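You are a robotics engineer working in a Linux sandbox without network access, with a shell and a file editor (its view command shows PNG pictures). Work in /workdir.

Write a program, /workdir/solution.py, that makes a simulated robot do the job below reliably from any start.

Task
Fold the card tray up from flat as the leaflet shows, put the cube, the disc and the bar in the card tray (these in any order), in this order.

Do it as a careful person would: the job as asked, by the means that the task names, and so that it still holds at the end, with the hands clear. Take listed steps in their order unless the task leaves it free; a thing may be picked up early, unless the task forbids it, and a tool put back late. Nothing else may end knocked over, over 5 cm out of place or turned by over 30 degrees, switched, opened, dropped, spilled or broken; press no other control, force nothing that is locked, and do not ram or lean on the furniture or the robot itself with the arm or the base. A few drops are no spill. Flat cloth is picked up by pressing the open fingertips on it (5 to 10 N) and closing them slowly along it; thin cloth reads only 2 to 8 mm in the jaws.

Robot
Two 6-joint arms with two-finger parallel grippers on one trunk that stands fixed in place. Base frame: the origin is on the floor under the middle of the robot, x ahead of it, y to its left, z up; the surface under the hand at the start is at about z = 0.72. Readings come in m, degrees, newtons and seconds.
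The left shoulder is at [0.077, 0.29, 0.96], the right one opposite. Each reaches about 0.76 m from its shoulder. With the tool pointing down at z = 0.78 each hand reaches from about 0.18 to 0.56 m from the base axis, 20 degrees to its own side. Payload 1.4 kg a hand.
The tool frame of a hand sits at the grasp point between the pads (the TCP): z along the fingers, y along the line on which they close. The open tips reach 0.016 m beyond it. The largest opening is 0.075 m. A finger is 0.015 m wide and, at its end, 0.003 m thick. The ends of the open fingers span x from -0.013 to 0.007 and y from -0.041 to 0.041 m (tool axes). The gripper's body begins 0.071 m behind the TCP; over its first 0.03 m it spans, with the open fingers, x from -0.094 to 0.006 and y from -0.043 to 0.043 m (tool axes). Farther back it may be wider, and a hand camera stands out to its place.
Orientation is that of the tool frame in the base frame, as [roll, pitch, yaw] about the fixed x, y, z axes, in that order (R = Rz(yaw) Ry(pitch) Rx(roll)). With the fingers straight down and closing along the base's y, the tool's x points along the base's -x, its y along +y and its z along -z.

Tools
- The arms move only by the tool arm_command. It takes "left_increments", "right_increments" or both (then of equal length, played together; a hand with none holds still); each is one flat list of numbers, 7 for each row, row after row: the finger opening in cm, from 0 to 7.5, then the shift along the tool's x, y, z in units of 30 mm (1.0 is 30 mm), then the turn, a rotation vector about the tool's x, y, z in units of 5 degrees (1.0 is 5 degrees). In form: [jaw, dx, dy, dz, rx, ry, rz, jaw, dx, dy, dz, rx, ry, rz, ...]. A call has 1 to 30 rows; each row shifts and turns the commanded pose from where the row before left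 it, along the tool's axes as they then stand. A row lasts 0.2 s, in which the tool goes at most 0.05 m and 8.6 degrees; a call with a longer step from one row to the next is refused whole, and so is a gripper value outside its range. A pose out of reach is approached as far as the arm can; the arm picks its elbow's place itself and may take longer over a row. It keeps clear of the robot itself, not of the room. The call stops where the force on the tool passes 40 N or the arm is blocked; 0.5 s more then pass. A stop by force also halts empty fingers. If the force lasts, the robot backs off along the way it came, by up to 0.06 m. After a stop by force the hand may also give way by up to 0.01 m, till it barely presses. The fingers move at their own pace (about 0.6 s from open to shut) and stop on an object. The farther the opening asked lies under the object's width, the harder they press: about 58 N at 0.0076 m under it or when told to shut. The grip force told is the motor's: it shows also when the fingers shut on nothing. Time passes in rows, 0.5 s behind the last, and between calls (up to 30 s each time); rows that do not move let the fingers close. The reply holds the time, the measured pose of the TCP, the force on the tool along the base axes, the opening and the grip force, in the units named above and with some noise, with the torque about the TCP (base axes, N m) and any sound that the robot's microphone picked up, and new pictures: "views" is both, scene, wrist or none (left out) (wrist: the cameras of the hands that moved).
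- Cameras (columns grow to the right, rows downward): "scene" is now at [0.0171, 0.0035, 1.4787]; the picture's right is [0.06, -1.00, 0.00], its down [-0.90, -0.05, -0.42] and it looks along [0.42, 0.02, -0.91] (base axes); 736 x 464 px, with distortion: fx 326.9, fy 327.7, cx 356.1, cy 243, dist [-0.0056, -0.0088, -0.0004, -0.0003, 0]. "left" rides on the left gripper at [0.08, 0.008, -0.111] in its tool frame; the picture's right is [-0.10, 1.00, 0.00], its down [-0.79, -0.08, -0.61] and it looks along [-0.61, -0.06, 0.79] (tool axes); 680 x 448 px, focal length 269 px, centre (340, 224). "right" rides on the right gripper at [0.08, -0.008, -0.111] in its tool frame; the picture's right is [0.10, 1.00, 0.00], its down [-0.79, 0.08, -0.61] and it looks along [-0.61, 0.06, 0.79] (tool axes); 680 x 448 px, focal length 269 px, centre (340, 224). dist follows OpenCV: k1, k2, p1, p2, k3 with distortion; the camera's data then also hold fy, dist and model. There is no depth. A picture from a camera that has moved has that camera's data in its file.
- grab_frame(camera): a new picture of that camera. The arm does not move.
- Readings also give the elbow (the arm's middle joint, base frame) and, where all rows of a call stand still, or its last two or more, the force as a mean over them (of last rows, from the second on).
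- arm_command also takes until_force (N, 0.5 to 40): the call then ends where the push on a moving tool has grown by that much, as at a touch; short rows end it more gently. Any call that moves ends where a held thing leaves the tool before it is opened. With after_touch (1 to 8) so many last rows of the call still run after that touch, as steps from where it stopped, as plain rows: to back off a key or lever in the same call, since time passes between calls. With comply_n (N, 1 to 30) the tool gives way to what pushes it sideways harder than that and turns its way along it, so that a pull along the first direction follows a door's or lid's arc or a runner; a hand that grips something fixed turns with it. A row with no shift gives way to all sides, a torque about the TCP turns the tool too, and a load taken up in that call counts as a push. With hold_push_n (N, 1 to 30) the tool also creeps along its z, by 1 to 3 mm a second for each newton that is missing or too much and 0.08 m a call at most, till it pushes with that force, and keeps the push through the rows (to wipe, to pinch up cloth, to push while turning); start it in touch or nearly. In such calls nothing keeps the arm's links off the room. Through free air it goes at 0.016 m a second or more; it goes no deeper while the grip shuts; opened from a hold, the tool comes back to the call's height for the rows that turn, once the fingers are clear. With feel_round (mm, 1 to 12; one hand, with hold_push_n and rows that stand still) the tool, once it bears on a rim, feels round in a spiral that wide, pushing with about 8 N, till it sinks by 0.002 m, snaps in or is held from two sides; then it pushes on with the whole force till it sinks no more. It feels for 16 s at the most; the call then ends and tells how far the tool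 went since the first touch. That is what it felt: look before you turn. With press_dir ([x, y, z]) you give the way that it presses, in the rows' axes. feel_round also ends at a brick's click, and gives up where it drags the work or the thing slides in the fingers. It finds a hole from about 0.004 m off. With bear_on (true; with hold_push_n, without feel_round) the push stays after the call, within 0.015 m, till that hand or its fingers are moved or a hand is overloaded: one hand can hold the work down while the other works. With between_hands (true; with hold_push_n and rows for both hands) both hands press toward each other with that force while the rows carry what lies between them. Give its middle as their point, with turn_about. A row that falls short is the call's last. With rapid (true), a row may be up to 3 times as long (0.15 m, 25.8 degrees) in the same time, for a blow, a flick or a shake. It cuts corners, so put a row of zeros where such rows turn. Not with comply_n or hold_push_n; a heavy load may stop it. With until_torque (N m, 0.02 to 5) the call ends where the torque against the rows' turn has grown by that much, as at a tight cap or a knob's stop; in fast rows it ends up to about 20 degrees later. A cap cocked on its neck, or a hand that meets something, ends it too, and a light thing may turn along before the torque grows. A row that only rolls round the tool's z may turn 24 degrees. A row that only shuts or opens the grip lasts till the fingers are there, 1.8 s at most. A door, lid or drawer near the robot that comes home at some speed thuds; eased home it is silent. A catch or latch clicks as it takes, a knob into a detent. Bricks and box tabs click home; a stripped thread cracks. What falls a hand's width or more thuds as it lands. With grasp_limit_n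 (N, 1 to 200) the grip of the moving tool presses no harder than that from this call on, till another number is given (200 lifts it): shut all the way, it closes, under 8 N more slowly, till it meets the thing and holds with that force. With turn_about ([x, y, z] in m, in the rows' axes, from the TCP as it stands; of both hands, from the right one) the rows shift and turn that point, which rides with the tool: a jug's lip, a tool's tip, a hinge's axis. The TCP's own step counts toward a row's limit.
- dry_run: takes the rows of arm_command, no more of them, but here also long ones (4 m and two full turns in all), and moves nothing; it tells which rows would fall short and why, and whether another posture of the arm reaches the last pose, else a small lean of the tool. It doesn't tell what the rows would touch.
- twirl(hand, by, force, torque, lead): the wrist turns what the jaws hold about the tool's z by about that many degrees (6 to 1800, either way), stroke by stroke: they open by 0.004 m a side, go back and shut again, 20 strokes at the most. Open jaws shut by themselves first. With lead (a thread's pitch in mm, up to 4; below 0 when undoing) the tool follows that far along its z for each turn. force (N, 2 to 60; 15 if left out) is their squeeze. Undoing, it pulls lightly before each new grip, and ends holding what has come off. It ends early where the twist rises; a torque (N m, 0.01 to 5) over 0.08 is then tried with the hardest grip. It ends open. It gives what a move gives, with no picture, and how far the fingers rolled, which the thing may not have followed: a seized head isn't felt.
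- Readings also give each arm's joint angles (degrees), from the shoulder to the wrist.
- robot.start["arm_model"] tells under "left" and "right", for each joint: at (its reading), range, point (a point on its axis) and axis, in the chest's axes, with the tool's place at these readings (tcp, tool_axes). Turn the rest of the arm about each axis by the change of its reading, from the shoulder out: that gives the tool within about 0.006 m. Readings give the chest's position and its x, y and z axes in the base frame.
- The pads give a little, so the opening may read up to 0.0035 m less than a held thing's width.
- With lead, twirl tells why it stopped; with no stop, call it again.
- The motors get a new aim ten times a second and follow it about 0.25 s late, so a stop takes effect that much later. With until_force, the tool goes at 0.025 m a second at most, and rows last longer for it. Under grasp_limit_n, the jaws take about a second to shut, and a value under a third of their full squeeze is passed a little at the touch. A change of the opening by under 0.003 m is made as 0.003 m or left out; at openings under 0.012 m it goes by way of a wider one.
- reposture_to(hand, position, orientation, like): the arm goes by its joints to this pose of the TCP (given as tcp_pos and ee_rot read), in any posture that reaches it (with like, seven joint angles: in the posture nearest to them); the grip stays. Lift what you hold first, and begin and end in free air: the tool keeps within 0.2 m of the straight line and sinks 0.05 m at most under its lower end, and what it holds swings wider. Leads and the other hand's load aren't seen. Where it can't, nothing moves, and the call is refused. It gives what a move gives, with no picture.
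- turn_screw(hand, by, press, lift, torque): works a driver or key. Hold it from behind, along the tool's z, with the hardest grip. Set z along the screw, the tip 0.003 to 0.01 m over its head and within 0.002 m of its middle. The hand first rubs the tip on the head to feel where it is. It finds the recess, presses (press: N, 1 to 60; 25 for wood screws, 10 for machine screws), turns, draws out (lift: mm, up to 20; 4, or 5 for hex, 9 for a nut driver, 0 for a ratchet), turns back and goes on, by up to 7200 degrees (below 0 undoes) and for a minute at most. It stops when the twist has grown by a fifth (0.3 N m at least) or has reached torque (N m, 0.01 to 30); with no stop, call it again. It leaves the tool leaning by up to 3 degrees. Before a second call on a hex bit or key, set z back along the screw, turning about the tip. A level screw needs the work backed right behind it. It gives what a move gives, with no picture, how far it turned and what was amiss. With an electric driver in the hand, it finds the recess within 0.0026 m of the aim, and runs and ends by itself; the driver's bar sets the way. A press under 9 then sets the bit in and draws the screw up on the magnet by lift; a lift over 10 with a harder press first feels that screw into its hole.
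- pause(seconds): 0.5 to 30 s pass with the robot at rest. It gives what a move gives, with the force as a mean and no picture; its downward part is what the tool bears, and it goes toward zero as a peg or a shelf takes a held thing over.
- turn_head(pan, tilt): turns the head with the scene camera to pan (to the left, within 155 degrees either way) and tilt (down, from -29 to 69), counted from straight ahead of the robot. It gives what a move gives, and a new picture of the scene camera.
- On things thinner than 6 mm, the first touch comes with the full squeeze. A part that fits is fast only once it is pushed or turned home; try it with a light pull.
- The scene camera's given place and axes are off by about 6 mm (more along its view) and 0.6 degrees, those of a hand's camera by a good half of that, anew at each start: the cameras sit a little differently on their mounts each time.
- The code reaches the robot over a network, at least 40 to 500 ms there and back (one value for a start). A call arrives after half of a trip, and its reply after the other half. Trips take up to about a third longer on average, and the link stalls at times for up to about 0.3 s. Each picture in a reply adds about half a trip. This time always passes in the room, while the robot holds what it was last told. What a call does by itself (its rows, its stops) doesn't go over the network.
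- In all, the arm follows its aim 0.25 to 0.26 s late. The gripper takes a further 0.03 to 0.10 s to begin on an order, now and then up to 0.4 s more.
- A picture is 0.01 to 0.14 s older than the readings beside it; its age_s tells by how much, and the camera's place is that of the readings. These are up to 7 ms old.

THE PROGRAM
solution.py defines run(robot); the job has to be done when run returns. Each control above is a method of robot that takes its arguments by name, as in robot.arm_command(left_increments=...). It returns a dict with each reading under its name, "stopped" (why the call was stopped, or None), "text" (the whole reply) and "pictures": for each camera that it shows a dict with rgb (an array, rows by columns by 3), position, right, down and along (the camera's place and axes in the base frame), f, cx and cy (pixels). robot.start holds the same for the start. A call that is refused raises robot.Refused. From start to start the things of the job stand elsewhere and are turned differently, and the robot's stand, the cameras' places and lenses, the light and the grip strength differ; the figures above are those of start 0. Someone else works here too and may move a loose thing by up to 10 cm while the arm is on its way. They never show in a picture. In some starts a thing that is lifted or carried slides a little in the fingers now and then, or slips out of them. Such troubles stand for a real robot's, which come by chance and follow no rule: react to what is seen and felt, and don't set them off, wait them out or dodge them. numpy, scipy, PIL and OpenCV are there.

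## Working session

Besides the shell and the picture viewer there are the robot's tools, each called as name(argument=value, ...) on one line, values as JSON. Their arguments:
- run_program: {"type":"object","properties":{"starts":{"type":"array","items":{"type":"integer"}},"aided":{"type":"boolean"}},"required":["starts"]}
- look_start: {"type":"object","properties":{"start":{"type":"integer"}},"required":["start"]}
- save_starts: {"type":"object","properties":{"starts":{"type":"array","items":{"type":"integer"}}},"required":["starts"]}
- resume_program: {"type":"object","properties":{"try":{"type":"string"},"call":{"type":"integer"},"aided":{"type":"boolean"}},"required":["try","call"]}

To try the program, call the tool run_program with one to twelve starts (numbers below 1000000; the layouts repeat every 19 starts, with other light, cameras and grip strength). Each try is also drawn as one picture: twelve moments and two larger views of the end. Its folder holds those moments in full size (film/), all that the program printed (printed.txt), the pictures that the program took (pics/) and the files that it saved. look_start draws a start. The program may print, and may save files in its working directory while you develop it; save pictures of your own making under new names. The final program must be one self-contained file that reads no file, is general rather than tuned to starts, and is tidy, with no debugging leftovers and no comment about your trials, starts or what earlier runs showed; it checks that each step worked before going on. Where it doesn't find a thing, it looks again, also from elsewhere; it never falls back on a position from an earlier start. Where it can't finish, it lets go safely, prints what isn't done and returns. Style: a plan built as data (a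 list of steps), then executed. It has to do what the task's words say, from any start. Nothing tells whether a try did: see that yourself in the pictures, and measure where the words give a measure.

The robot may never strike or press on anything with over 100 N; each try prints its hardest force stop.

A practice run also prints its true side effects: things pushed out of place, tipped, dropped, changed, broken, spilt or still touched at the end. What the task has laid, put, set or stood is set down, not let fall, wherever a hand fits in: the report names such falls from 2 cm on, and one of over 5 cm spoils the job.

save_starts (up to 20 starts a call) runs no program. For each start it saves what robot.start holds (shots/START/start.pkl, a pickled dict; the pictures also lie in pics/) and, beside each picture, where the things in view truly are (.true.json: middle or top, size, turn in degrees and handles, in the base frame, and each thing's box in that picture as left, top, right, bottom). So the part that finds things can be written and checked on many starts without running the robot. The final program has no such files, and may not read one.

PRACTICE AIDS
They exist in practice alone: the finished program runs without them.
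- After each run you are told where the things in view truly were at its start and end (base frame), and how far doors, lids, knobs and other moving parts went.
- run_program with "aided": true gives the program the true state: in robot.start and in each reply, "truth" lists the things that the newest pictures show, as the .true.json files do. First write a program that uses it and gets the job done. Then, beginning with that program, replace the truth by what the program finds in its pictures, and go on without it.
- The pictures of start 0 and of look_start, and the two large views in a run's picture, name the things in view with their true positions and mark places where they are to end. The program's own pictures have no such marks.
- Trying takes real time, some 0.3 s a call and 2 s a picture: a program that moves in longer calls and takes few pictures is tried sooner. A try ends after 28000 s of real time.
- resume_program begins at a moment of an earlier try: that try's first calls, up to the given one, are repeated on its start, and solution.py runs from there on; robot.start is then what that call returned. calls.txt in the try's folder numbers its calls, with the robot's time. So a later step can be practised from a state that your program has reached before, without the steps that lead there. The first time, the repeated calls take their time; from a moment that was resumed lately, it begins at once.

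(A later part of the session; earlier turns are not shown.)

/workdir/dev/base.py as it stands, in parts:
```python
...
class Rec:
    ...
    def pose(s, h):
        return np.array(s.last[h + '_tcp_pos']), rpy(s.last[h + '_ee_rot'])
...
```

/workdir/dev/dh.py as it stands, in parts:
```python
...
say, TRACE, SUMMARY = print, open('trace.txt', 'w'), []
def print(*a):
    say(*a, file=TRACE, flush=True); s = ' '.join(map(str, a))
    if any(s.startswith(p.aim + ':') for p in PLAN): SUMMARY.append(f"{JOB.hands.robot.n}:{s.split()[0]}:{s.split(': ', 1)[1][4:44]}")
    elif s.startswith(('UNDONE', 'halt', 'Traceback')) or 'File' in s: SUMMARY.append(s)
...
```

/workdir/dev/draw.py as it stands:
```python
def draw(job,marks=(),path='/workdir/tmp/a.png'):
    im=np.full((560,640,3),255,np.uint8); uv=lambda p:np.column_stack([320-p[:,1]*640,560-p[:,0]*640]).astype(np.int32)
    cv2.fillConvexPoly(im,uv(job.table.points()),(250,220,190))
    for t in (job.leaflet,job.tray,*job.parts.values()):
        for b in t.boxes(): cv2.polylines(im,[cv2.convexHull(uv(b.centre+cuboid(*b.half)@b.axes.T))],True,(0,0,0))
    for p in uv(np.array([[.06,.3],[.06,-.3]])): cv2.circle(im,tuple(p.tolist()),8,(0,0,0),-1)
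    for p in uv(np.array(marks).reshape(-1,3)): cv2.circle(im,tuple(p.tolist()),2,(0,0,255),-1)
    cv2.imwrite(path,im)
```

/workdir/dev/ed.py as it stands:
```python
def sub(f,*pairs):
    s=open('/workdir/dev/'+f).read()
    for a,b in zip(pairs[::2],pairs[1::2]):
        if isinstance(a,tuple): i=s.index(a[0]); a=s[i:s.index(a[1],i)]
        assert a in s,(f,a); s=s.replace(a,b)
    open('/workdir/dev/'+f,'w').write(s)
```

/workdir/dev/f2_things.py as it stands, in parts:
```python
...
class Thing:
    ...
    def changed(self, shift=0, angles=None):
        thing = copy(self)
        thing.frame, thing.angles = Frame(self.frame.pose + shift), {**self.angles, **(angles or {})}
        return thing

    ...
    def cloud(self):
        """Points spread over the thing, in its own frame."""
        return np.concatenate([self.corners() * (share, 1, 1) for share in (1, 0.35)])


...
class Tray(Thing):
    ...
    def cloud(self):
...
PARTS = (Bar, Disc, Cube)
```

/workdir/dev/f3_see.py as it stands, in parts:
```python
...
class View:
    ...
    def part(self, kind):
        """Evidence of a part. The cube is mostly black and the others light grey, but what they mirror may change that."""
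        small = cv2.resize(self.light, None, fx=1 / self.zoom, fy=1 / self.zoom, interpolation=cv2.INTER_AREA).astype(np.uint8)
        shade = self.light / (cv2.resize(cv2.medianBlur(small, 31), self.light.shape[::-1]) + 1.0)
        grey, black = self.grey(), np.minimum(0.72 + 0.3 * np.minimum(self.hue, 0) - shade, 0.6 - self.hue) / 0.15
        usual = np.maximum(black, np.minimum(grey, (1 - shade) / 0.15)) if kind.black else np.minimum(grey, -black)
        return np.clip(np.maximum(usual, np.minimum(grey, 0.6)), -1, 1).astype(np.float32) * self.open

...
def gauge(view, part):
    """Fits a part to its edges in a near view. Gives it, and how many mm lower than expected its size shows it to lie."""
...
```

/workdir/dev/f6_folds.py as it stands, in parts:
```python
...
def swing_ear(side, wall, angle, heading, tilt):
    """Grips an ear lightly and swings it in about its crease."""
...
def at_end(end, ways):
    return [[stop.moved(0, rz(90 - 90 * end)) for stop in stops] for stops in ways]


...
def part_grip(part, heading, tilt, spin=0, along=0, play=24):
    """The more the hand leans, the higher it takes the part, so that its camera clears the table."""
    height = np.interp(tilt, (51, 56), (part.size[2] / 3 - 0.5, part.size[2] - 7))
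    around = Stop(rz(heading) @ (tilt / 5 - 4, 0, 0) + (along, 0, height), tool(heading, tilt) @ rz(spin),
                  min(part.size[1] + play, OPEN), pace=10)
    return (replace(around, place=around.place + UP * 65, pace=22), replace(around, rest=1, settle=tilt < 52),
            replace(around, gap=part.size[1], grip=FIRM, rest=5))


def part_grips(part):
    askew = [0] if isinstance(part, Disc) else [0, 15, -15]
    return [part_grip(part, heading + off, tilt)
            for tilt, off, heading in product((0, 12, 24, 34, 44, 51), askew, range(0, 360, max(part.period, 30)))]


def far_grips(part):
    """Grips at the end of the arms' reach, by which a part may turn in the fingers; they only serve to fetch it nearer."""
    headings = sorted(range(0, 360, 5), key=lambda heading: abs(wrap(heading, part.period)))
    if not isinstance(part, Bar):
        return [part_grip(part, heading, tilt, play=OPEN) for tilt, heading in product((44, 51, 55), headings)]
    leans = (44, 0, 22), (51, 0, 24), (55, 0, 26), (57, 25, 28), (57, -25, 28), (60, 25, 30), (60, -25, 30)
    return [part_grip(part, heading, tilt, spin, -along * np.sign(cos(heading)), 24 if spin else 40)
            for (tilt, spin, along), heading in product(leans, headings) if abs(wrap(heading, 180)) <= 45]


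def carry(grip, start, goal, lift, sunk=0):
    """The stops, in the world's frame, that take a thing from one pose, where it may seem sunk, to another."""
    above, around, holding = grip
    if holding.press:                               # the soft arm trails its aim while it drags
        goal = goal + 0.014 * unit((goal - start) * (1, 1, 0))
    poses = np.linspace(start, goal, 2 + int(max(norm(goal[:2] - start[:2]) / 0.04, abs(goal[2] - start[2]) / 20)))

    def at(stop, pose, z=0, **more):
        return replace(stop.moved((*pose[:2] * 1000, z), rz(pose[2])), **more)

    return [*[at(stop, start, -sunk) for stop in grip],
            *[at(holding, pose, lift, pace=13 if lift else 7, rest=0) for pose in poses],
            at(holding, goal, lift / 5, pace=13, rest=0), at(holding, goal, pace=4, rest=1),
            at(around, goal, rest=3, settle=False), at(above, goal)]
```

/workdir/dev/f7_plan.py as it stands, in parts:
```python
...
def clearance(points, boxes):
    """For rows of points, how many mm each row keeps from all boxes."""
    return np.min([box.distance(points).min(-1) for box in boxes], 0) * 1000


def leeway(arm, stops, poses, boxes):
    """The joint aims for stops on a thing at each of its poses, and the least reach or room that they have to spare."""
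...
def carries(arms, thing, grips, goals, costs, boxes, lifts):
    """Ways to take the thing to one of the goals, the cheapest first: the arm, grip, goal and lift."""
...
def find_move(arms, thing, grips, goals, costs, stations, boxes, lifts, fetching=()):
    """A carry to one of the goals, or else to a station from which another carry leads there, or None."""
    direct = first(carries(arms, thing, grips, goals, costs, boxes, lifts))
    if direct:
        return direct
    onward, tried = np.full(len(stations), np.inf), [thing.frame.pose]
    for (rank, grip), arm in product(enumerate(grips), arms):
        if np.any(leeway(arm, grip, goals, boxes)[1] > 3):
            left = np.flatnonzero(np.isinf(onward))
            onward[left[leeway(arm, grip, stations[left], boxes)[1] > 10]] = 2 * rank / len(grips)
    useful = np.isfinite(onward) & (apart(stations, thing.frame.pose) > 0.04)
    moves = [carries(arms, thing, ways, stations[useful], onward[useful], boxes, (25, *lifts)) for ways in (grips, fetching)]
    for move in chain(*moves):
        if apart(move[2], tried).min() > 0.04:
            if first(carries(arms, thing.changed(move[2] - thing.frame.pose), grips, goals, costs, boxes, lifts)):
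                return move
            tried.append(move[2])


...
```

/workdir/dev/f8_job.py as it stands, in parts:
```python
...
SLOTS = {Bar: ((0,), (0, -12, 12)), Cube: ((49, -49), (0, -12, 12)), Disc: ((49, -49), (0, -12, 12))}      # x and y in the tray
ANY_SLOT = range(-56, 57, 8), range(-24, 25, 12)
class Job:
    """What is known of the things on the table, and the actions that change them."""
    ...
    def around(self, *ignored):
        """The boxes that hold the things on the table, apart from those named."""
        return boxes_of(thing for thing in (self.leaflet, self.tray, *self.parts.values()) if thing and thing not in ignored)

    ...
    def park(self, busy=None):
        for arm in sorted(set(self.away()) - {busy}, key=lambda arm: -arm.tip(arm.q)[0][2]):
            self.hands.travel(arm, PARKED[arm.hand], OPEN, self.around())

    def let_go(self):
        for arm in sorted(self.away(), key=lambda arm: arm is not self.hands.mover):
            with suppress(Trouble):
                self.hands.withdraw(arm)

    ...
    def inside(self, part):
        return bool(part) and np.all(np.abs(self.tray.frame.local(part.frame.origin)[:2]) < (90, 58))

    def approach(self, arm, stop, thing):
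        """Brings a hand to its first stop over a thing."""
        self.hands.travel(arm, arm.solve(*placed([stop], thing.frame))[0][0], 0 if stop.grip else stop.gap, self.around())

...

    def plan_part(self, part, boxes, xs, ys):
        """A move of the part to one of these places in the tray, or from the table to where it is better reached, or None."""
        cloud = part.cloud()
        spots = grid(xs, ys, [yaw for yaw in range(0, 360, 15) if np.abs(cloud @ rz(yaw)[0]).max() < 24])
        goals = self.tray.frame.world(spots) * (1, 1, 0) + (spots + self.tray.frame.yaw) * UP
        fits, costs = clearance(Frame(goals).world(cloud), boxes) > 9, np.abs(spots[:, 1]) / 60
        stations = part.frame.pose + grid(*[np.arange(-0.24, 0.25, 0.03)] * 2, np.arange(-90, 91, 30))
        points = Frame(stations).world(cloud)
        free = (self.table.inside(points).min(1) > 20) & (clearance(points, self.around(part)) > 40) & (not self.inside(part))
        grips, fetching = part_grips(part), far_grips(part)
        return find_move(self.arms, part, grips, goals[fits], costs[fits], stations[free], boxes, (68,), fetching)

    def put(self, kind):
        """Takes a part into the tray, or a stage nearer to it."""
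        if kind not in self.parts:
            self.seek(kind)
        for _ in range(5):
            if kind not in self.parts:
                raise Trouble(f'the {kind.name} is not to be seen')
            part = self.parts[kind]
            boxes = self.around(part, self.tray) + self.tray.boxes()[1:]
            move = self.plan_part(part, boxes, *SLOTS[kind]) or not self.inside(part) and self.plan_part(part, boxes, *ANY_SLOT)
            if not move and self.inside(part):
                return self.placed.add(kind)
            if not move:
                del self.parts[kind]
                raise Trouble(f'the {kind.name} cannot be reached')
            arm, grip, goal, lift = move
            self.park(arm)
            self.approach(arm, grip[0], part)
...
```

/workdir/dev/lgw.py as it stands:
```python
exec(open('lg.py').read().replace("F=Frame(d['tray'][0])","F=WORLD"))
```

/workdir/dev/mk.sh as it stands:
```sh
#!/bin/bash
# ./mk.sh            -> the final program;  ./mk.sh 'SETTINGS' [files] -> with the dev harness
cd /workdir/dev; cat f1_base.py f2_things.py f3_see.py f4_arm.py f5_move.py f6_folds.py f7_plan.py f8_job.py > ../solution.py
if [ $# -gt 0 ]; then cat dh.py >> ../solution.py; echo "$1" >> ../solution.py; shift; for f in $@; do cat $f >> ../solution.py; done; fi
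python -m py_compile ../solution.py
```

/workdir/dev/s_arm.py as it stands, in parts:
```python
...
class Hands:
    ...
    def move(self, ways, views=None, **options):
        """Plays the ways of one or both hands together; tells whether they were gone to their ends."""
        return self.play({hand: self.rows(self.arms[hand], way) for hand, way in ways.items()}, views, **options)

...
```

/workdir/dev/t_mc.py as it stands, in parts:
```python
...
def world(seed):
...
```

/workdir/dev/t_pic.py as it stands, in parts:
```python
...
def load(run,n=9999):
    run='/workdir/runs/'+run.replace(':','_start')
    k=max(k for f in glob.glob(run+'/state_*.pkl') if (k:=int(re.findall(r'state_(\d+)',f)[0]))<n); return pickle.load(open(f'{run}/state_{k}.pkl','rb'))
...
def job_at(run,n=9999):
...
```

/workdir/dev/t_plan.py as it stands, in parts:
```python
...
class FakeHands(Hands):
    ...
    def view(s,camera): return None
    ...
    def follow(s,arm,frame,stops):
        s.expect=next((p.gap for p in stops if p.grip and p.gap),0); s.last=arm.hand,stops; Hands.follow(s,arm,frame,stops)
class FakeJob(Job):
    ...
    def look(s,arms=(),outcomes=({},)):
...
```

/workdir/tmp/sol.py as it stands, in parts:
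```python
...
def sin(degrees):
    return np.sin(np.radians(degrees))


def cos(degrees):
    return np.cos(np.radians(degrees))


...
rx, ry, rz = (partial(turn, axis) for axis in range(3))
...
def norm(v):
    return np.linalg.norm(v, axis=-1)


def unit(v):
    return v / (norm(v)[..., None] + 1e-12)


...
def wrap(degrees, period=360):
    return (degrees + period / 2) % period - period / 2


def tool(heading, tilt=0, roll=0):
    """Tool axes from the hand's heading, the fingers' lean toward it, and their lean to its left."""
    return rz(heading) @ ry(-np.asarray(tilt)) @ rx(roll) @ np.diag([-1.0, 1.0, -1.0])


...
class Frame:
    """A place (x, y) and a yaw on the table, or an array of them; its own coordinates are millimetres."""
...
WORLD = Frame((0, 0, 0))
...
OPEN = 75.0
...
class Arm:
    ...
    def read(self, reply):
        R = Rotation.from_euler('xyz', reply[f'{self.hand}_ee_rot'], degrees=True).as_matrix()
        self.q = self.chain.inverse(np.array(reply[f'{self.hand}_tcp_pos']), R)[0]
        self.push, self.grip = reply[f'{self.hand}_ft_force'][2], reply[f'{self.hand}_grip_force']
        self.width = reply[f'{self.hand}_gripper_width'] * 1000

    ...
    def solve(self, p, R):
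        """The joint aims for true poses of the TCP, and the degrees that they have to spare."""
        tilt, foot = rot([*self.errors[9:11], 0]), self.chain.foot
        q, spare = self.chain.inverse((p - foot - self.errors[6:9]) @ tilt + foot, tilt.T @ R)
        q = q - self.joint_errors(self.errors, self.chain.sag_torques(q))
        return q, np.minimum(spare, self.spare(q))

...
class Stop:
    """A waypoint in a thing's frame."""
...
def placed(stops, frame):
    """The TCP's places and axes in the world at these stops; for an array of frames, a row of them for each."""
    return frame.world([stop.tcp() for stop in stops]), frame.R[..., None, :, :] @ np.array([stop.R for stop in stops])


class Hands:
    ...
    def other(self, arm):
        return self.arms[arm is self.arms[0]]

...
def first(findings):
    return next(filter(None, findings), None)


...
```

View /workdir/dev/o1.png

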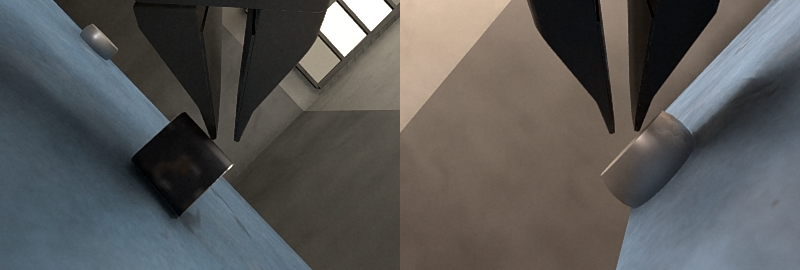

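```bash
cd /workdir/dev; cp f6_folds.py bak/f6_092.py; cp f8_job.py bak/f8_092.py; cp f7_plan.py bak/f7_092.py
python - <<'E'
from ed import sub
sub('f6_folds.py',
"(part.size[2] / 3 - 0.5, part.size[2] - 7))", "(part.size[2] / 3 - 0.5, part.size[2] * 0.62))",
'''def far_grips(part):
    """Grips at the end of the arms' reach, by which a part may turn in the fingers; they only serve to fetch it nearer."""
    headings = sorted(range(0, 360, 5), key=lambda heading: abs(wrap(heading, part.period)))
    if not isinstance(part, Bar):
        return [part_grip(part, heading, tilt, play=OPEN) for tilt, heading in product((44, 51, 55), headings)]
    leans = (44, 0, 22), (51, 0, 24), (55, 0, 26), (57, 25, 28), (57, -25, 28), (60, 25, 30), (60, -25, 30)
    return [part_grip(part, heading, tilt, spin, -along * np.sign(cos(heading)), 24 if spin else 40)
            for (tilt, spin, along), heading in product(leans, headings) if abs(wrap(heading, 180)) <= 45]
''',
'''def dragging(part, heading, tilt, spin):
    """A hold by friction on a part's top."""
    def at(x, z, R=tool(heading, tilt) @ rz(spin), gap=10, **more):
        return Stop(rz(heading) @ (x, 0, part.size[2] + z), R, gap, **more)

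    return at(-65, 45, tool(heading, 46), 50), at(-12, 11, pace=12, rest=1, settle=True), at(-12, -2, pace=4, press=16)


def far_grips(part):
    """Grips at the end of the arms' reach, by which a part may turn in the fingers; they only serve to fetch it nearer.

    The hand lies flatter if it is spun about its fingers, but the wide, low disc can then only be dragged.
    """
    headings = sorted(range(0, 360, 5), key=lambda heading: abs(wrap(heading, part.period)))
    leans = [(44, 0), (51, 0), (55, 0), *product((57, 60, 63), (25, -25))]
    if isinstance(part, Bar):
        return [part_grip(part, heading, tilt, spin, (tilt / -2) * np.sign(cos(heading)), 24 if spin else 40)
                for (tilt, spin), heading in product(leans, headings) if abs(wrap(heading, 180)) <= 45]
    return [dragging(part, heading, tilt, spin * 1.6) if spin and isinstance(part, Disc) else
            part_grip(part, heading, tilt, spin, play=30 if spin else OPEN) for (tilt, spin), heading in product(leans, headings)]
''')
E
cat > t_far.py <<'E'
exec(open('t_pic.py').read())
job=job_at('090:105',580)
for hand,ang in (('left',-20),('right',20)):
  arm=job.hands.cameras[hand]
  for kind in PARTS:
    for yaw in (0,20,45) if kind is not Disc else (0,):
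        ds=np.arange(0.64,0.76,0.002); poses=np.c_[arm.chain.foot[:2]+ds[:,None]*np.array([cos(ang),sin(ang)]),np.full(len(ds),ang+yaw)]
        G=far_grips(kind(poses[0])); best=np.full(len(ds),-1)
        for i,g in reversed(list(enumerate(G))): best[leeway(arm,g,poses,[])[1]>3]=i
        n=len(G)//9; print(hand,kind.name,yaw,{int(k):int(ds[best//n==k].max()*1000) for k in set(best//n) if k>=0})
E
python t_far.py
```

```text
left bar 0 {0: 692, 1: 720, 2: 734, 3: 744, 5: 752}
left bar 20 {0: 690, 1: 718, 2: 732, 3: 742, 5: 752}
left bar 45 {0: 686, 1: 712, 2: 726, 3: 734, 4: 736, 5: 742}
left disc 0 {0: 670, 1: 694, 2: 706, 3: 740, 5: 748}
left cube 0 {0: 670, 1: 696, 2: 708, 3: 716, 5: 724, 7: 730}
left cube 20 {0: 670, 1: 696, 2: 708, 3: 716, 5: 724, 7: 730}
left cube 45 {0: 670, 1: 696, 2: 708, 3: 716, 5: 724, 7: 730}
right bar 0 {0: 694, 1: 724, 2: 738, 3: 748, 6: 756}
right bar 20 {0: 692, 1: 722, 2: 736, 3: 746, 6: 754}
right bar 45 {0: 688, 1: 716, 2: 728, 3: 736, 4: 738, 6: 748}
right disc 0 {0: 672, 1: 698, 2: 710, 3: 744, 5: 750}
right cube 0 {0: 672, 1: 698, 2: 710, 3: 720, 5: 728, 8: 734}
right cube 20 {0: 672, 1: 698, 2: 710, 3: 720, 5: 728, 8: 734}
right cube 45 {0: 672, 1: 698, 2: 710, 3: 720, 5: 728, 8: 734}
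```

```bash
cd /workdir/dev; python - <<'E'
s=open('f6_folds.py').read()
a=s.index('def dragging('); b=s.index('def carry(')
s=s[:a]+'''def dragging(part, heading, spin):
    """A hold by friction on a part's top."""
    def at(x, z, R=tool(heading, 57) @ rz(spin), gap=10, **more):
        return Stop(rz(heading) @ (x, 0, part.size[2] + z), R, gap, **more)

    return at(-65, 45, tool(heading, 46), 50), at(-12, 11, pace=12, rest=1, settle=True), at(-12, -2, pace=4, press=16)


def far_grips(part):
    """Grips at the end of the arms' reach, by which a part may turn in the fingers; they only serve to fetch it nearer.

    The hand can lie flatter if it is spun about its fingers, but it can then only drag the wide, low disc.
    """
    headings = sorted(range(0, 360, 5), key=lambda heading: abs(wrap(heading, part.period)))
    leans = [(44, 0), (51, 0), (55, 0), *product(() if isinstance(part, Disc) else (57, 60, 63), (25, -25))]
    if isinstance(part, Bar):
        return [part_grip(part, heading, tilt, spin, -tilt / 2 * np.sign(cos(heading)), 24 if spin else 40)
                for (tilt, spin), heading in product(leans, headings) if abs(wrap(heading, 180)) <= 45]
    drags = [dragging(part, *way) for way in product(headings, (40, -40)) if isinstance(part, Disc)]
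    return [part_grip(part, heading, tilt, spin, play=30 if spin else OPEN)
            for (tilt, spin), heading in product(leans, headings)] + drags


'''+s[b:]
open('f6_folds.py','w').write(s)
E
cat > x4.py <<'E'
def experiment(job):
    H = job.hands; K = H.robot.known; job.arms = [H.cameras['left']]
    spot = Job.spot
    def spot2(self, view, part, span=0.04):
        return spot(self, view, part, span) or part
    Job.spot = spot2
    for kind in (Disc, Cube):
        H.view('scene'); c = np.array(K[kind.name]['centre']); job.parts[kind] = part = kind((c[0], c[1], K[kind.name]['yaw']))
        boxes = job.around(part, job.tray) + job.tray.boxes()[1:]
        arm, grip, goal, lift = job.plan_part(part, boxes, *SLOTS[kind]); print(kind.name, c * 1000, 'goal', goal * 1000, lift, grip[2])
        job.approach(arm, grip[0], part); view = H.view(arm.hand); seen = spot(job, view, part); print('spot', seen and seen.frame.pose * 1000)
        seen, sunk = gauge(view, seen) if seen else (part, 6); print('gauge', seen.frame.pose * 1000, sunk)
        stops = carry(grip, seen.frame.pose, goal, lift, sunk)
        try:
            H.follow(arm, WORLD, stops[:3]); H.view(arm.hand); print('held', K[kind.name], arm.push, arm.width)
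            H.follow(arm, WORLD, stops[2:])
        except Trouble as t: print('T', t); job.let_go()
        job.parts[kind] = kind(goal)
        job.park(); H.view('scene'); print('after', K[kind.name]); say(kind.name, c * 1000, goal * 1000, K[kind.name]['centre'], K[kind.name].get('tilt'))
E
./mk.sh 'RESUME="090_start105/state_579.pkl"; FIRST=7' x4.py
```

```text
(no output)
```

resume_program(try="090_start105", call=579, aided=true)

```text
start 105: the program ran to its end; ended at 1879 s after 47 calls; force stops 0; side effects: none; picture: runs/093_start105/film.png
truly, at the start (base frame, m): card tray middle [0.384, -0.102, 0.721], turned -132.0 degrees; cube middle [0.686, -0.085, 0.736], turned 31.0 degrees; card tray inside top [0.387, -0.105, 0.723], turned -132.0 degrees; disc middle [0.667, 0.176, 0.73], turned -100.0 degrees; bar middle [0.578, 0.118, 0.729], turned -167.0 degrees; card tray right outer wall middle [0.3, -0.195, 0.721], turned to 0.0 degrees (shut 90.0, open 0.0); card tray right front ear middle [0.238, -0.135, 0.721], turned to 0.0 degrees (shut 90.0, open 0.0); card tray front wall middle [0.319, -0.043, 0.721], turned to 0.0 degrees (shut 90.0, open 0.0); card tray right wall top middle [0.28, -0.217, 0.721], turned to 0.0 degrees (shut 90.0, open 0.0); card tray right inner wall middle [0.261, -0.239, 0.721], turned to 0.0 degrees (shut 90.0, open 0.0); card tray right back ear middle [0.367, -0.251, 0.721], turned to 0.0 degrees (shut 90.0, open 0.0); card tray back wall middle [0.45, -0.161, 0.721], turned to 0.0 degrees (shut 90.0, open 0.0); card tray left front ear middle [0.402, 0.047, 0.721], turned to 0.0 degrees (shut 90.0, open 0.0); card tray left outer wall middle [0.468, -0.009, 0.721], turned to 0.0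 degrees (shut 90.0, open 0.0); card tray left wall top middle [0.488, 0.013, 0.721], turned to 0.0 degrees (shut 90.0, open 0.0); card tray left back ear middle [0.53, -0.07, 0.721], turned to 0.0 degrees (shut 90.0, open 0.0)
truly, at the end (base frame, m): card tray middle [0.394, -0.143, 0.721], turned 78.0 degrees; cube middle [0.686, -0.085, 0.736], turned 31.0 degrees; card tray inside top [0.39, -0.142, 0.723], turned 78.0 degrees; disc middle [0.691, 0.164, 0.73], turned -27.0 degrees; bar middle [0.39, -0.143, 0.732], turned -117.0 degrees; black air hose middle [0.182, -0.456, 0.724]; red air hose middle [0.149, -0.489, 0.724]; card tray left wall top middle [0.373, -0.236, 0.774], turned to 92.6 degrees (shut 90.0, open 0.0); card tray left outer wall middle [0.373, -0.239, 0.748], turned to 89.5 degrees (shut 90.0, open 0.0); card tray left inner wall middle [0.374, -0.232, 0.748], turned to 86.7 degrees (shut 90.0, open 0.0); yellow air hose middle [0.116, -0.521, 0.724]; black hose plug middle [0.28, -0.553, 0.727], turned 45.0 degrees; red hose plug middle [0.254, -0.594, 0.727], turned 45.0 degrees; card tray back wall middle [0.334, -0.13, 0.748], turned to 90.6 degrees (shut 90.0, open 0.0); yellow hose plug middle [0.221, -0.627, 0.727], turned 45.0 degrees; card tray front wall middle [0.454, -0.156, 0.748], turned to 89.4 degrees (shut 90.0, open 0.0)
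truly, parts that move: card tray right outer wall turns from 90 (shut) to 0 (open) degrees: 0 at the start, 0 to 89.5 on the way, 89.5 at the end; card tray right front ear turns from 90 (shut) to 0 (open) degrees: 0 at the start, 0 to 0 on the way, 0 at the end; card tray front wall turns from 90 (shut) to 0 (open) degrees: 0 at the start, 0 to 89.4 on the way, 89.4 at the end; card tray right wall top turns from 90 (shut) to 0 (open) degrees: 0 at the start, 0 to 92.1 on the way, 92.1 at the end; card tray right inner wall turns from 90 (shut) to 0 (open) degrees: 0 at the start, 0 to 87.1 on the way, 87.1 at the end; card tray right back ear turns from 90 (shut) to 0 (open) degrees: 0 at the start, 0 to 0 on the way, 0 at the end; card tray back wall turns from 90 (shut) to 0 (open) degrees: 0 at the start, 0 to 90.6 on the way, 90.6 at the end; card tray left front ear turns from 90 (shut) to 0 (open) degrees: 0 at the start, 0 to 0 on the way, 0 at the end
disc [767. 176. 730.] [ 557.  146. 3000.] [0.691, 0.164, 0.73] 0
Traceback (most recent call last):
  File "solution.py", line 1882, in run
    if 'experiment' in globals(): return experiment(job)
                                         ~~~~~~~~~~^^^^^
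  File "solution.py", line 1899, in experiment
    arm, grip, goal, lift = job.plan_part(part, boxes, *SLOTS[kind]); print(kind.name, c * 1000, 'goal', goal * 1000, lift, grip[2])
    ^^^^^^^^^^^^^^^^^^^^^
TypeError: cannot unpack non-iterable NoneType object
 calls 626 t 1878
```

```bash
cd /workdir/dev; cut -c1-230 ../runs/093_start105/trace.txt | grep -v '^ ' | head -14; python lgw.py 093 581 630 | cut -c1-80
```

```text
disc [767. 176. 730.] goal [ 557.  146. 3000.] 0 Stop(place=array([-12.,   0.,  18.]), R=array([[-0.4, -0.4,  0.8],
spot None
gauge [ 767.  176. 3000.] 6
held {'name': 'disc', 'centre': [0.769, 0.175, 0.73], 'size': [0.046, 0.046, 0.02], 'yaw': 4.0, 'tilt': 0, 'foot_top_z': [0.72, 0.74]} 9.5 10.200000000000001
after {'name': 'disc', 'centre': [0.691, 0.164, 0.73], 'size': [0.046, 0.046, 0.02], 'yaw': -27.0, 'tilt': 0, 'foot_top_z': [0.72, 0.74]}
Traceback (most recent call last):
TypeError: cannot unpack non-iterable NoneType object

581 l 18 tip [699.9 171.7  65.6] h3 t46 r0 F [-11.8   3.4   1.7] jaw 50/49.9 g0 
583 l 13 tip [754.3 175.6  24.2] h59 t40 r-44 F [-11.4   2.2   3.7] jaw 10/10.6 
584 l 4 tip [755.4 175.4  14.6] h60 t40 r-45 F [-10.9   1.5   4.1] jaw 10/10.2 g
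585 l 2 tip [758.8 175.1  14. ] h61 t40 r-46 F [-11.7   1.4   5.6] jaw 10/10.2 g
586 l 1 tip [761.5 174.5  13.3] h62 t40 r-47 F [-9.6  2.5  6.3] jaw 10/10.2 g0  
587 l 1 tip [763.5 173.8  13. ] h63 t41 r-48 F [-10.5   1.6   5.8] jaw 10/10.2 g
588 l 1 tip [766.6 173.4  12.6] h63 t41 r-49 F [-10.7   1.5   7.7] jaw 10/10.2 g
589 l 1 tip [767.5 174.   11.8] h64 t41 r-50 F [-4.8  0.9  8.1] jaw 10/10.2 g0  
590 l 1 tip [768.9 173.7  11.5] h64 t41 r-51 F [-10.9   2.5   9.5] jaw 10/10.2 g
592 l 6 tip [758.9 175.2  16.2] h62 t40 r-47 F [ 8.  -2.1 -3.9] jaw 10/10.2 g0  
593 l 2 tip [758.2 176.   14.3] h62 t40 r-46 F [-5.9  0.5  2.9] jaw 10/10.2 g0  
594 l 2 tip [759.5 175.6  13.2] h62 t40 r-47 F [-11.    1.2   6.8] jaw 10/10.2 g
595 l 1 tip [761.9 175.1  12.9] h63 t40 r-48 F [-11.1   1.    6.7] jaw 10/10.2 g
596 l 1 tip [763.8 174.6  12.5] h63 t40 r-49 F [-9.6  1.9  7.4] jaw 10/10.2 g0  
597 l 1 tip [766.7 174.3  11.9] h64 t41 r-49 F [-10.9   1.5   8.9] jaw 10/10.2 g
598 l 1 tip [767.7 173.7  11.5] h64 t41 r-50 F [-10.1   1.7   9.7] jaw 10/10.2 g
599 l 1 tip [768.6 173.3  13.1] h64 t41 r-50 F [ 8.2 -1.9  2.2] jaw 10/10.2 g0  
600 l 1 tip [768.2 174.   11.9] h64 t41 r-50 F [ 1.  -1.4  6.7] jaw 10/10.2 g0  
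601 l 1 tip [770.3 173.5  11.3] h65 t41 r-51 F [-10.5   1.1   9.9] jaw 10/10.2 g
602 l 1 tip [771.5 173.2  10.8] h65 t41 r-51 F [-10.8   1.6   9.9] jaw 10/10.2 g
603 l 1 tip [772.7 172.7  10.7] h65 t41 r-52 F [-9.5  1.  10.9] jaw 10/10.2 g0  
604 l 1 tip [773.2 173.4  10.2] h66 t41 r-52 F [-7.1  0.4  9.9] jaw 10/10.2 g0  
605 l 1 tip [775.  173.    9.8] h66 t41 r-53 F [-7.2  1.5 11.2] jaw 10/10.2 g0  
606 l 6 tip [743.9 168.4  13.7] h69 t42 r-56 F [ 7.5 -0.1  1.8] jaw 10/9.9 g0  
607 l 1 tip [743.4 168.3  12.6] h69 t42 r-56 F [-4.8  2.8  9.5] jaw 10/10.2 g0  
608 l 1 tip [743.4 168.6  11.5] h69 t42 r-56 F [-8.3  1.7 12.7] jaw 10/10.2 g0  
609 l 1 tip [744.8 168.2  11.5] h69 t42 r-57 F [-8.7  1.7 13.4] jaw 10/9.9 g0  
610 l 6 tip [710.8 161.3  13.6] h71 t42 r-59 F [5.7 0.2 5.4] jaw 10/9.9 g0  
611 l 1 tip [710.3 161.   12.7] h71 t42 r-59 F [-1.5  1.7 10.9] jaw 10/9.9 g0  
612 l 1 tip [711.7 160.8  12.1] h71 t42 r-59 F [-5.4  3.3 15.1] jaw 10/9.9 g0  
613 l 6 tip [679.3 157.2  14.1] h74 t40 r-61 F [ 7.3  2.6 10.2] jaw 10/10.2 g0  
614 l 1 tip [678.9 157.4  13.5] h74 t40 r-61 F [ 4.3  2.1 12. ] jaw 10/10.2 g0  
615 l 1 tip [679.1 157.1  12.6] h74 t40 r-61 F [-6.3  6.1 19.4] jaw 10/10.2 g0  
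616 l 1 tip [679.3 157.2  12.9] h74 t40 r-61 F [-4.6  5.3 17.3] jaw 10/10.2 g0  
617 l 6 tip [642.7 157.1  11.7] h76 t38 r-62 F [ 6.9  7.  12.8] jaw 10/10.6 g0  
618 l 1 tip [644.2 156.8  12.2] h76 t38 r-62 F [ 6.7  6.  14.4] jaw 10/10.6 g0  
619 l 6 tip [608.2 149.8  13.3] h77 t37 r-63 F [ 9.2  6.2 13.3] jaw 10/10.6 g0  
620 l 6 tip [570.4 141.2  13. ] h78 t36 r-63 F [ 8.7  6.6 14.5] jaw 10/10.6 g0  
621 l 1 tip [570.1 141.   13.2] h77 t36 r-63 F [ 7.5  7.4 13.9] jaw 10/10.6 g0  
622 l 2 tip [570.  140.9  13.2] h77 t36 r-63 F [ 8.2  7.4 14.7] jaw 10/10.6 g0  
623 l 17 tip [480.7 138.5  66.7] h5 t47 r-2 F [ 0.8  0.3 -4. ] jaw 50/49.6 g0  
624 l 19 tip [225.7 275.  237.2] h-11 t9 r2 F [ 3.5 -0.4  2.3] jaw 75/74.6 g0  
```

```bash
cd /workdir/dev; python - <<'E'
from ed import sub
sub('f7_plan.py',
'''    moves = [carries(arms, thing, ways, stations[useful], onward[useful], boxes, (25, *lifts)) for ways in (grips, fetching)]
''',
'''    moves = [carries(arms, thing, ways, stations[useful], onward[useful] * weight, boxes, (25, *lifts))
             for ways, weight in ((grips, 1), (fetching, 0.12))]
''')
E
cat > x4.py <<'E'
def experiment(job):
    H = job.hands; K = H.robot.known; both = list(job.arms); left, right = H.arms
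    def truth(kind):
        H.view('scene'); return np.r_[K[kind.name]['centre'][:2], K[kind.name]['yaw']]
    def spot_at(kind, arm, dist, yaw):
        a = np.arange(-60, 60, 1.0); P = np.c_[arm.chain.foot[:2] + dist * np.c_[cos(a), sin(a)], a + yaw]
        pts = Frame(P).world(kind(P[0]).cloud())
        ok = (job.table.inside(pts).min(1) > 50) & (clearance(pts, job.around(job.parts[kind])) > 60) & (norm(P[:, :2] - H.other(arm).chain.foot[:2]) < 0.675)
        return P[ok]
    for kind, arm, dist, yaw in TRIALS:
        kind = globals()[kind]; arm = H.cameras[arm]; job.arms = both; job.look()
        goals = spot_at(kind, arm, dist, yaw); plan = Job.plan_part
        def setup(self, part, boxes, *a): return find_move(both, part, part_grips(part), goals, np.zeros(len(goals)), goals[:0], boxes, (25, 68))
        def fetch(self, part, boxes, *a):
            self.arms = [arm]; move = plan(self, part, boxes, *a); self.arms = both
            print('plan', move and (move[2] * 1000, np.degrees(np.arccos(-move[1][2].R[2, 2])).round(), move[1][2].press)); return move
        try:
            Job.plan_part = setup; job.put(kind); a = truth(kind)
            Job.plan_part = fetch; job.put(kind); b = truth(kind)
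            say(kind.name, arm.hand, f'{norm(a[:2] - arm.chain.foot[:2]):.3f} -> {norm(b[:2] - arm.chain.foot[:2]):.3f}', K[kind.name].get('tilt'), H.robot.n)
        except Trouble as t: say(kind.name, arm.hand, 'T', t, truth(kind) * 1000, H.robot.n); job.let_go(); job.park()
        Job.plan_part = plan
_gauge = gauge
def gauge(view, part):
    out = _gauge(view, part); print('gauge', JOB.hands.robot.n, part.name, (out[0].frame.pose[:2] - JOB.hands.robot.known[part.name]['centre'][:2]) * 1000, out[1]); return out
TRIALS = [('Cube', 'left', 0.722, 0), ('Cube', 'left', 0.722, 40), ('Disc', 'right', 0.73, 0), ('Cube', 'right', 0.724, 20), ('Disc', 'left', 0.725, 0), ('Disc', 'right', 0.702, 0), ('Disc', 'left', 0.70, 0)]
E
./mk.sh 'RESUME="090_start105/state_527.pkl"; FIRST=7' x4.py
```

```text
(no output)
```

resume_program(try="090_start105", call=527, aided=true)

```text
start 105: the program ran to its end; ended at 1966 s after 124 calls; force stops 1, the hardest at 40 N; side effects: none; picture: runs/094_start105/film.png
truly, at the start (base frame, m): card tray middle [0.384, -0.102, 0.721], turned -132.0 degrees; cube middle [0.686, -0.085, 0.736], turned 31.0 degrees; card tray inside top [0.387, -0.105, 0.723], turned -132.0 degrees; disc middle [0.667, 0.176, 0.73], turned -100.0 degrees; bar middle [0.578, 0.118, 0.729], turned -167.0 degrees; card tray right outer wall middle [0.3, -0.195, 0.721], turned to 0.0 degrees (shut 90.0, open 0.0); card tray right front ear middle [0.238, -0.135, 0.721], turned to 0.0 degrees (shut 90.0, open 0.0); card tray front wall middle [0.319, -0.043, 0.721], turned to 0.0 degrees (shut 90.0, open 0.0); card tray right wall top middle [0.28, -0.217, 0.721], turned to 0.0 degrees (shut 90.0, open 0.0); card tray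 right inner wall middle [0.261, -0.239, 0.721], turned to 0.0 degrees (shut 90.0, open 0.0); card tray right back ear middle [0.367, -0.251, 0.721], turned to 0.0 degrees (shut 90.0, open 0.0); card tray back wall middle [0.45, -0.161, 0.721], turned to 0.0 degrees (shut 90.0, open 0.0); card tray left front ear middle [0.402, 0.047, 0.721], turned to 0.0 degrees (shut 90.0, open 0.0); card tray left outer wall middle [0.468, -0.009, 0.721], turned to 0.0 degrees (shut 90.0, open 0.0); card tray left wall top middle [0.488, 0.013, 0.721], turned to 0.0 degrees (shut 90.0, open 0.0); card tray left back ear middle [0.53, -0.07, 0.721], turned to 0.0 degrees (shut 90.0, open 0.0)
truly, at the end (base frame, m): card tray middle [0.394, -0.143, 0.721], turned 78.0 degrees; cube middle [0.675, -0.077, 0.736], turned -81.0 degrees; card tray inside top [0.39, -0.142, 0.723], turned 78.0 degrees; disc middle [0.548, 0.081, 0.73], turned -2.0 degrees; bar middle [0.39, -0.143, 0.732], turned -117.0 degrees; black air hose middle [0.182, -0.456, 0.724]; red air hose middle [0.149, -0.489, 0.724]; card tray left wall top middle [0.373, -0.236, 0.774], turned to 92.6 degrees (shut 90.0, open 0.0); card tray left back ear middle [0.34, -0.228, 0.746], turned to 89.5 degrees (shut 90.0, open 0.0); card tray left outer wall middle [0.373, -0.239, 0.748], turned to 89.5 degrees (shut 90.0, open 0.0); yellow air hose middle [0.116, -0.521, 0.724]; black hose plug middle [0.28, -0.553, 0.727], turned 45.0 degrees; card tray left inner wall middle [0.374, -0.232, 0.748], turned to 86.7 degrees (shut 90.0, open 0.0); card tray left front ear middle [0.407, -0.243, 0.747], turned to 89.5 degrees (shut 90.0, open 0.0); red hose plug middle [0.254, -0.594, 0.727], turned 45.0 degrees; yellow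 hose plug middle [0.221, -0.627, 0.727], turned 45.0 degrees
truly, parts that move: card tray right outer wall turns from 90 (shut) to 0 (open) degrees: 0 at the start, -0.1 to 90.5 on the way, 89.5 at the end; card tray right front ear turns from 90 (shut) to 0 (open) degrees: 0 at the start, -20.1 to 153.6 on the way, 89.5 at the end; card tray front wall turns from 90 (shut) to 0 (open) degrees: 0 at the start, 0 to 145.2 on the way, 89.4 at the end; card tray right wall top turns from 90 (shut) to 0 (open) degrees: 0 at the start, -0.1 to 93.6 on the way, 92.1 at the end; card tray right inner wall turns from 90 (shut) to 0 (open) degrees: 0 at the start, -0.1 to 110.7 on the way, 87.1 at the end; card tray right back ear turns from 90 (shut) to 0 (open) degrees: 0 at the start, -20.5 to 150.9 on the way, 89.5 at the end; card tray back wall turns from 90 (shut) to 0 (open) degrees: 0 at the start, 0 to 145.4 on the way, 90.6 at the end; card tray left front ear turns from 90 (shut) to 0 (open) degrees: 0 at the start, -20.1 to 152.1 on the way, 89.5 at the end
cube left 0.726 -> 0.685 0 550
cube left T the cube cannot be reached [   675.    -77. -81000.] 564
disc right 0.728 -> 0.663 0 620
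cube right T the cube cannot be reached [   675.    -77. -81000.] 622
disc left T the disc cannot be reached [   572.    122. -75000.] 624
disc right 0.699 -> 0.619 0 649
disc left T the disc cannot be reached [  548.    81. -2000.] 651
 calls 651 t 1960
```

```bash
cd /workdir/dev; cut -c1-200 ../runs/094_start105/trace.txt | head -50
```

```text
gauge 530 cube [-6.5  2.4] 1.5
plan (array([  629.3,   -52.6, 82999.4]), np.float64(57.0), 0)
gauge 541 cube [ 4.4 -0.4] 15.0
plan (array([  648.4,   -57.4, 74499.4]), np.float64(63.0), 0)
gauge 543 cube [1.9 9.2] 11.25
gauge 553 cube [-2.4  5.6] 2.25
plan (array([  603.5,   -43.3, 13999.8]), np.float64(57.0), 0)
gauge 563 cube [14.4 -2.4] 19.5
plan None
plan None
gauge 570 disc [-8.1 12.2] 9.75
plan (array([  527.8,    97.4, 20888.9]), np.float64(57.0), 16)
gauge 581 disc [1.3 3.6] 1.5
gauge 627 disc [-7.1  6.5] 6.75
plan (array([  446.6,    45.9, 48666.7]), np.float64(51.0), 0)
gauge 640 disc [-0.6  5.5] 2.25
plan (array([  545.4,    81.5, 18666.7]), np.float64(55.0), 0)
gauge 642 disc [-3.6  6. ] 0.0
```

```bash
cd /workdir/dev; grep -n -i "stop" ../runs/094_start105/calls.txt | head; python lgw.py 094 528 651 | grep -i -B2 -A2 "force\|stop" | cut -c1-140; grep -c . ../runs/094_start105/calls.txt; grep -i "stop" ../runs/090_start105/trace.txt | head -3; python - <<'E'
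import pickle
d=pickle.load(open('/workdir/runs/090_start105/state_527.pkl','rb')); print(d['start']['arm_model']['left']['range'])
E
```

```text
651
   [155] stopped in row 1 (right hand): the force on the tool passed its limit at 40 N (the readings are from after the stop); the commanded pose is now the me
stand the long walls up: the right arm was held up: stopped in row 1 (right hand): the force on the tool passed its limit at 40 N (the readings are from after the stop); the commanded pose is now the measured one
   [533] stopped in row 4 (left hand): the held thing left the tool; the commanded pose is now the measured one
[[-148.0, 173.0], [-88.0, 118.0], [0.0, 0.0], [2.0, 175.0], [-88.0, 88.0], [2.0, 178.0], [-118.0, 118.0]]
```

```bash
cd /workdir/dev; python - <<'E'
from ed import sub
sub('f8_job.py',
'''    def plan_part(self, part, boxes, xs, ys):
''','''    def plan_part(self, part, boxes):
        """The next move of a part, or None. As a last resort it counts on the little that an arm can stretch."""
        nearer = part.changed(-0.01 * unit(part.frame.pose * (1, 1, 0)))
        options = [(part, *SLOTS[type(part)])] + [(part, *ANY_SLOT), (nearer, *ANY_SLOT)] * (not self.inside(part))
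        return first(self.plan_slot(*option, boxes) for option in options)

    def plan_slot(self, part, xs, ys, boxes):
''',
'''(clearance(points, self.around(part)) > 40)''','''(clearance(points, boxes) > 40)''',
'''self.plan_part(part, boxes, *SLOTS[kind]) or not self.inside(part) and self.plan_part(part, boxes, *ANY_SLOT)''','''self.plan_part(part, boxes)''')
E
time python t_106.py 2>&1 | cut -c1-400 | head -30
```

```text
[   0.3   -0.1 -107.9] {('inner', 1): 0, ('inner', -1): 0, ('top', 1): 0, ('top', -1): 0, ('outer', 1): 0, ('outer', -1): 0, ('ear', 1, 1): 90, ('ear', 1, -1): -8, ('ear', -1, 1): 90, ('ear', -1, -1): 90, ('wall', 1): 89, ('wall', -1): 85} frozenset({('ear', -1, -1), ('ear', -1, 1), ('ear', 1, 1), ('square', -1), ('square', 1)}) [   0.5   -0.2 -133.2]
[('ear', 1, -1)]
right folds [-54.2  -7.3 -55.  -15.8 -55.7 -23.7] holds [ -0.5 -51.1 -29.5 -47.3  25.6 -24.4  -6.6 -52.8 -33.9 -49.4  25.1 -32.7]
  grips [62.8 55.9 55.8 54.9 54.5 52.7 50.8 50.4 47.  46.7 45.7 45.6]
left folds [ -56.4  -28.1  -63.2   -1.6 -101.    -3.7] holds [ 46.8   7.8  43.1  31.8  44.6 -22.3  44.9   1.5  41.6  34.   44.1 -27.6]
  grips [40.6 35.6 33.7 33.7 32.5 29.6 29.3 26.9 23.7 22.9 21.9 21.2]
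10 146 10 Counter({72: 8, 82: 2})
Counter({-108: 21, 72: 21, 52: 17, -128: 17, 62: 16, -118: 16, 42: 12, -138: 12, -98: 5, 82: 5, 32: 2, -148: 2})
5 175 10 Counter({72: 8, 82: 2})
Counter({-108: 24, 72: 24, 62: 19, -118: 19, -138: 19, 52: 18, -128: 18, 42: 14, -98: 6, 82: 6, 32: 4, -148: 4})
table [[ 330.  130.]
 [ 195. -240.]
 [ 195. -490.]
 [ 285. -585.]
 [ 295. -595.]
 [ 310. -605.]
 [ 550. -610.]
 [ 570. -610.]
 [ 595. -585.]
 [ 995. -130.]
 [ 995. -110.]
 [ 980.  -90.]
 [ 560.  330.]
 [ 535.  330.]
 [ 435.  235.]]
now 35.64494272499479 69.66215052009618
10 650 40 [(72, 33), (82, 7)]
   []
5 843 61 [(-98, 2), (62, 1), (72, 41), (82, 17)]
   [[ 340.  -100.   -97.9]
real	0m10.852s
user	0m9.055s
sys	0m1.701s
```

View /workdir/dev/o1.png

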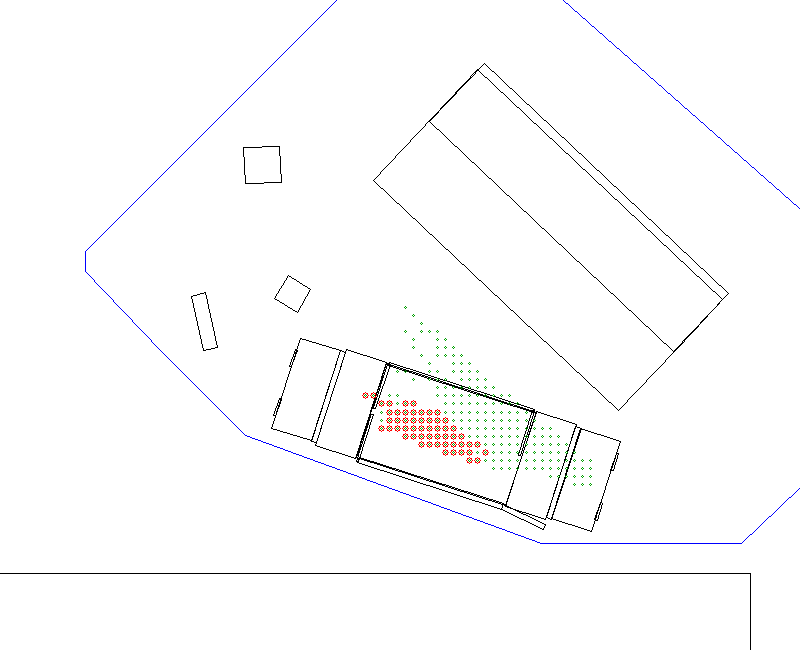

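```bash
cd /workdir/dev; cat > t_106b.py <<'E'
exec(open('t_pic.py').read())
job=job_at('090:106',353); tray=job.tray; boxes=job.around(tray); end,side=1,-1
for arm in job.arms:
  for tilt in (10,14,18,20,22,24,26,30,34):
    f=at_end(end,[swing_ear(side*end,tray.angles['wall',side],-8,0,tilt)])[0]
    q,sp=arm.solve(*placed(f,Frame(tray.frame.pose[None]))); q,sp=q[0],sp[0]; k=sp.argmin()
    lim=np.minimum(q-arm.chain.range[:,0],arm.chain.range[:,1]-q)[k]
    room=arm.room(q,np.array([s.gap for s in f]),boxes+[arm.neighbour])
    print(arm.hand,tilt,'spare',sp.min().round(1),'stop',k,'joint',lim.argmin(),q[k],'room',room.min().round(1),room.argmin())
E
python t_106b.py
```

```text
right 10 spare -7.2 stop 0 joint 5 [ 24.  -15.1 149.9  47.6 101.4 125.2] room -29.7 0
right 14 spare -11.5 stop 0 joint 5 [ 27.8 -12.  147.6  50.  104.4 129.5] room -28.8 0
right 18 spare -15.7 stop 0 joint 5 [ 31.2  -8.6 145.3  52.6 107.  133.7] room -30.7 6
right 20 spare -17.8 stop 0 joint 5 [ 32.8  -6.8 144.1  54.  108.2 135.8] room -34.1 6
right 22 spare -19.8 stop 0 joint 5 [ 34.3  -5.  142.8  55.3 109.2 137.8] room -37.5 6
right 24 spare -21.7 stop 0 joint 5 [ 35.7  -3.1 141.5  56.8 110.3 139.7] room -40.6 6
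right 26 spare -23.6 stop 0 joint 5 [ 37.   -1.1 140.3  58.2 111.2 141.6] room -43.6 6
right 30 spare -27.3 stop 0 joint 5 [ 39.5   2.9 137.6  61.2 112.8 145.3] room -49.1 6
right 34 spare -30.8 stop 0 joint 5 [ 41.6   6.9 134.9  64.3 114.2 148.8] room -51.6 10
left 10 spare -28.1 stop 3 joint 2 [-72.1  84.   13.   70.1  85.2   5.7] room -34.6 0
left 14 spare -12.5 stop 13 joint 3 [-68.2  75.9  13.   78.9  73.9 -47.6] room -29.9 0
left 18 spare -1.6 stop 13 joint 2 [-69.3  75.7  13.   76.5  70.6 -48. ] room -30.7 10
left 20 spare 3.8 stop 13 joint 3 [-69.8  68.6  27.5  67.9  69.  -48.2] room -34.1 10
left 22 spare 3.9 stop 8 joint 5 [ -70.    74.9   31.3   80.3   64.1 -114.1] room -37.4 10
left 24 spare 2.4 stop 8 joint 5 [ -70.7   78.4   24.5   84.8   62.4 -115.2] room -40.6 10
left 26 spare -3.7 stop 8 joint 3 [ -71.3   84.2   13.1   91.7   60.7 -116.2] room -43.6 10
left 30 spare -9.4 stop 8 joint 3 [ -72.6   84.7   13.1   93.9   57.4 -118.5] room -49.1 10
left 34 spare -17.9 stop 8 joint 3 [ -73.8   85.3   13.1   96.3   54.3 -121. ] room -51.4 10
```

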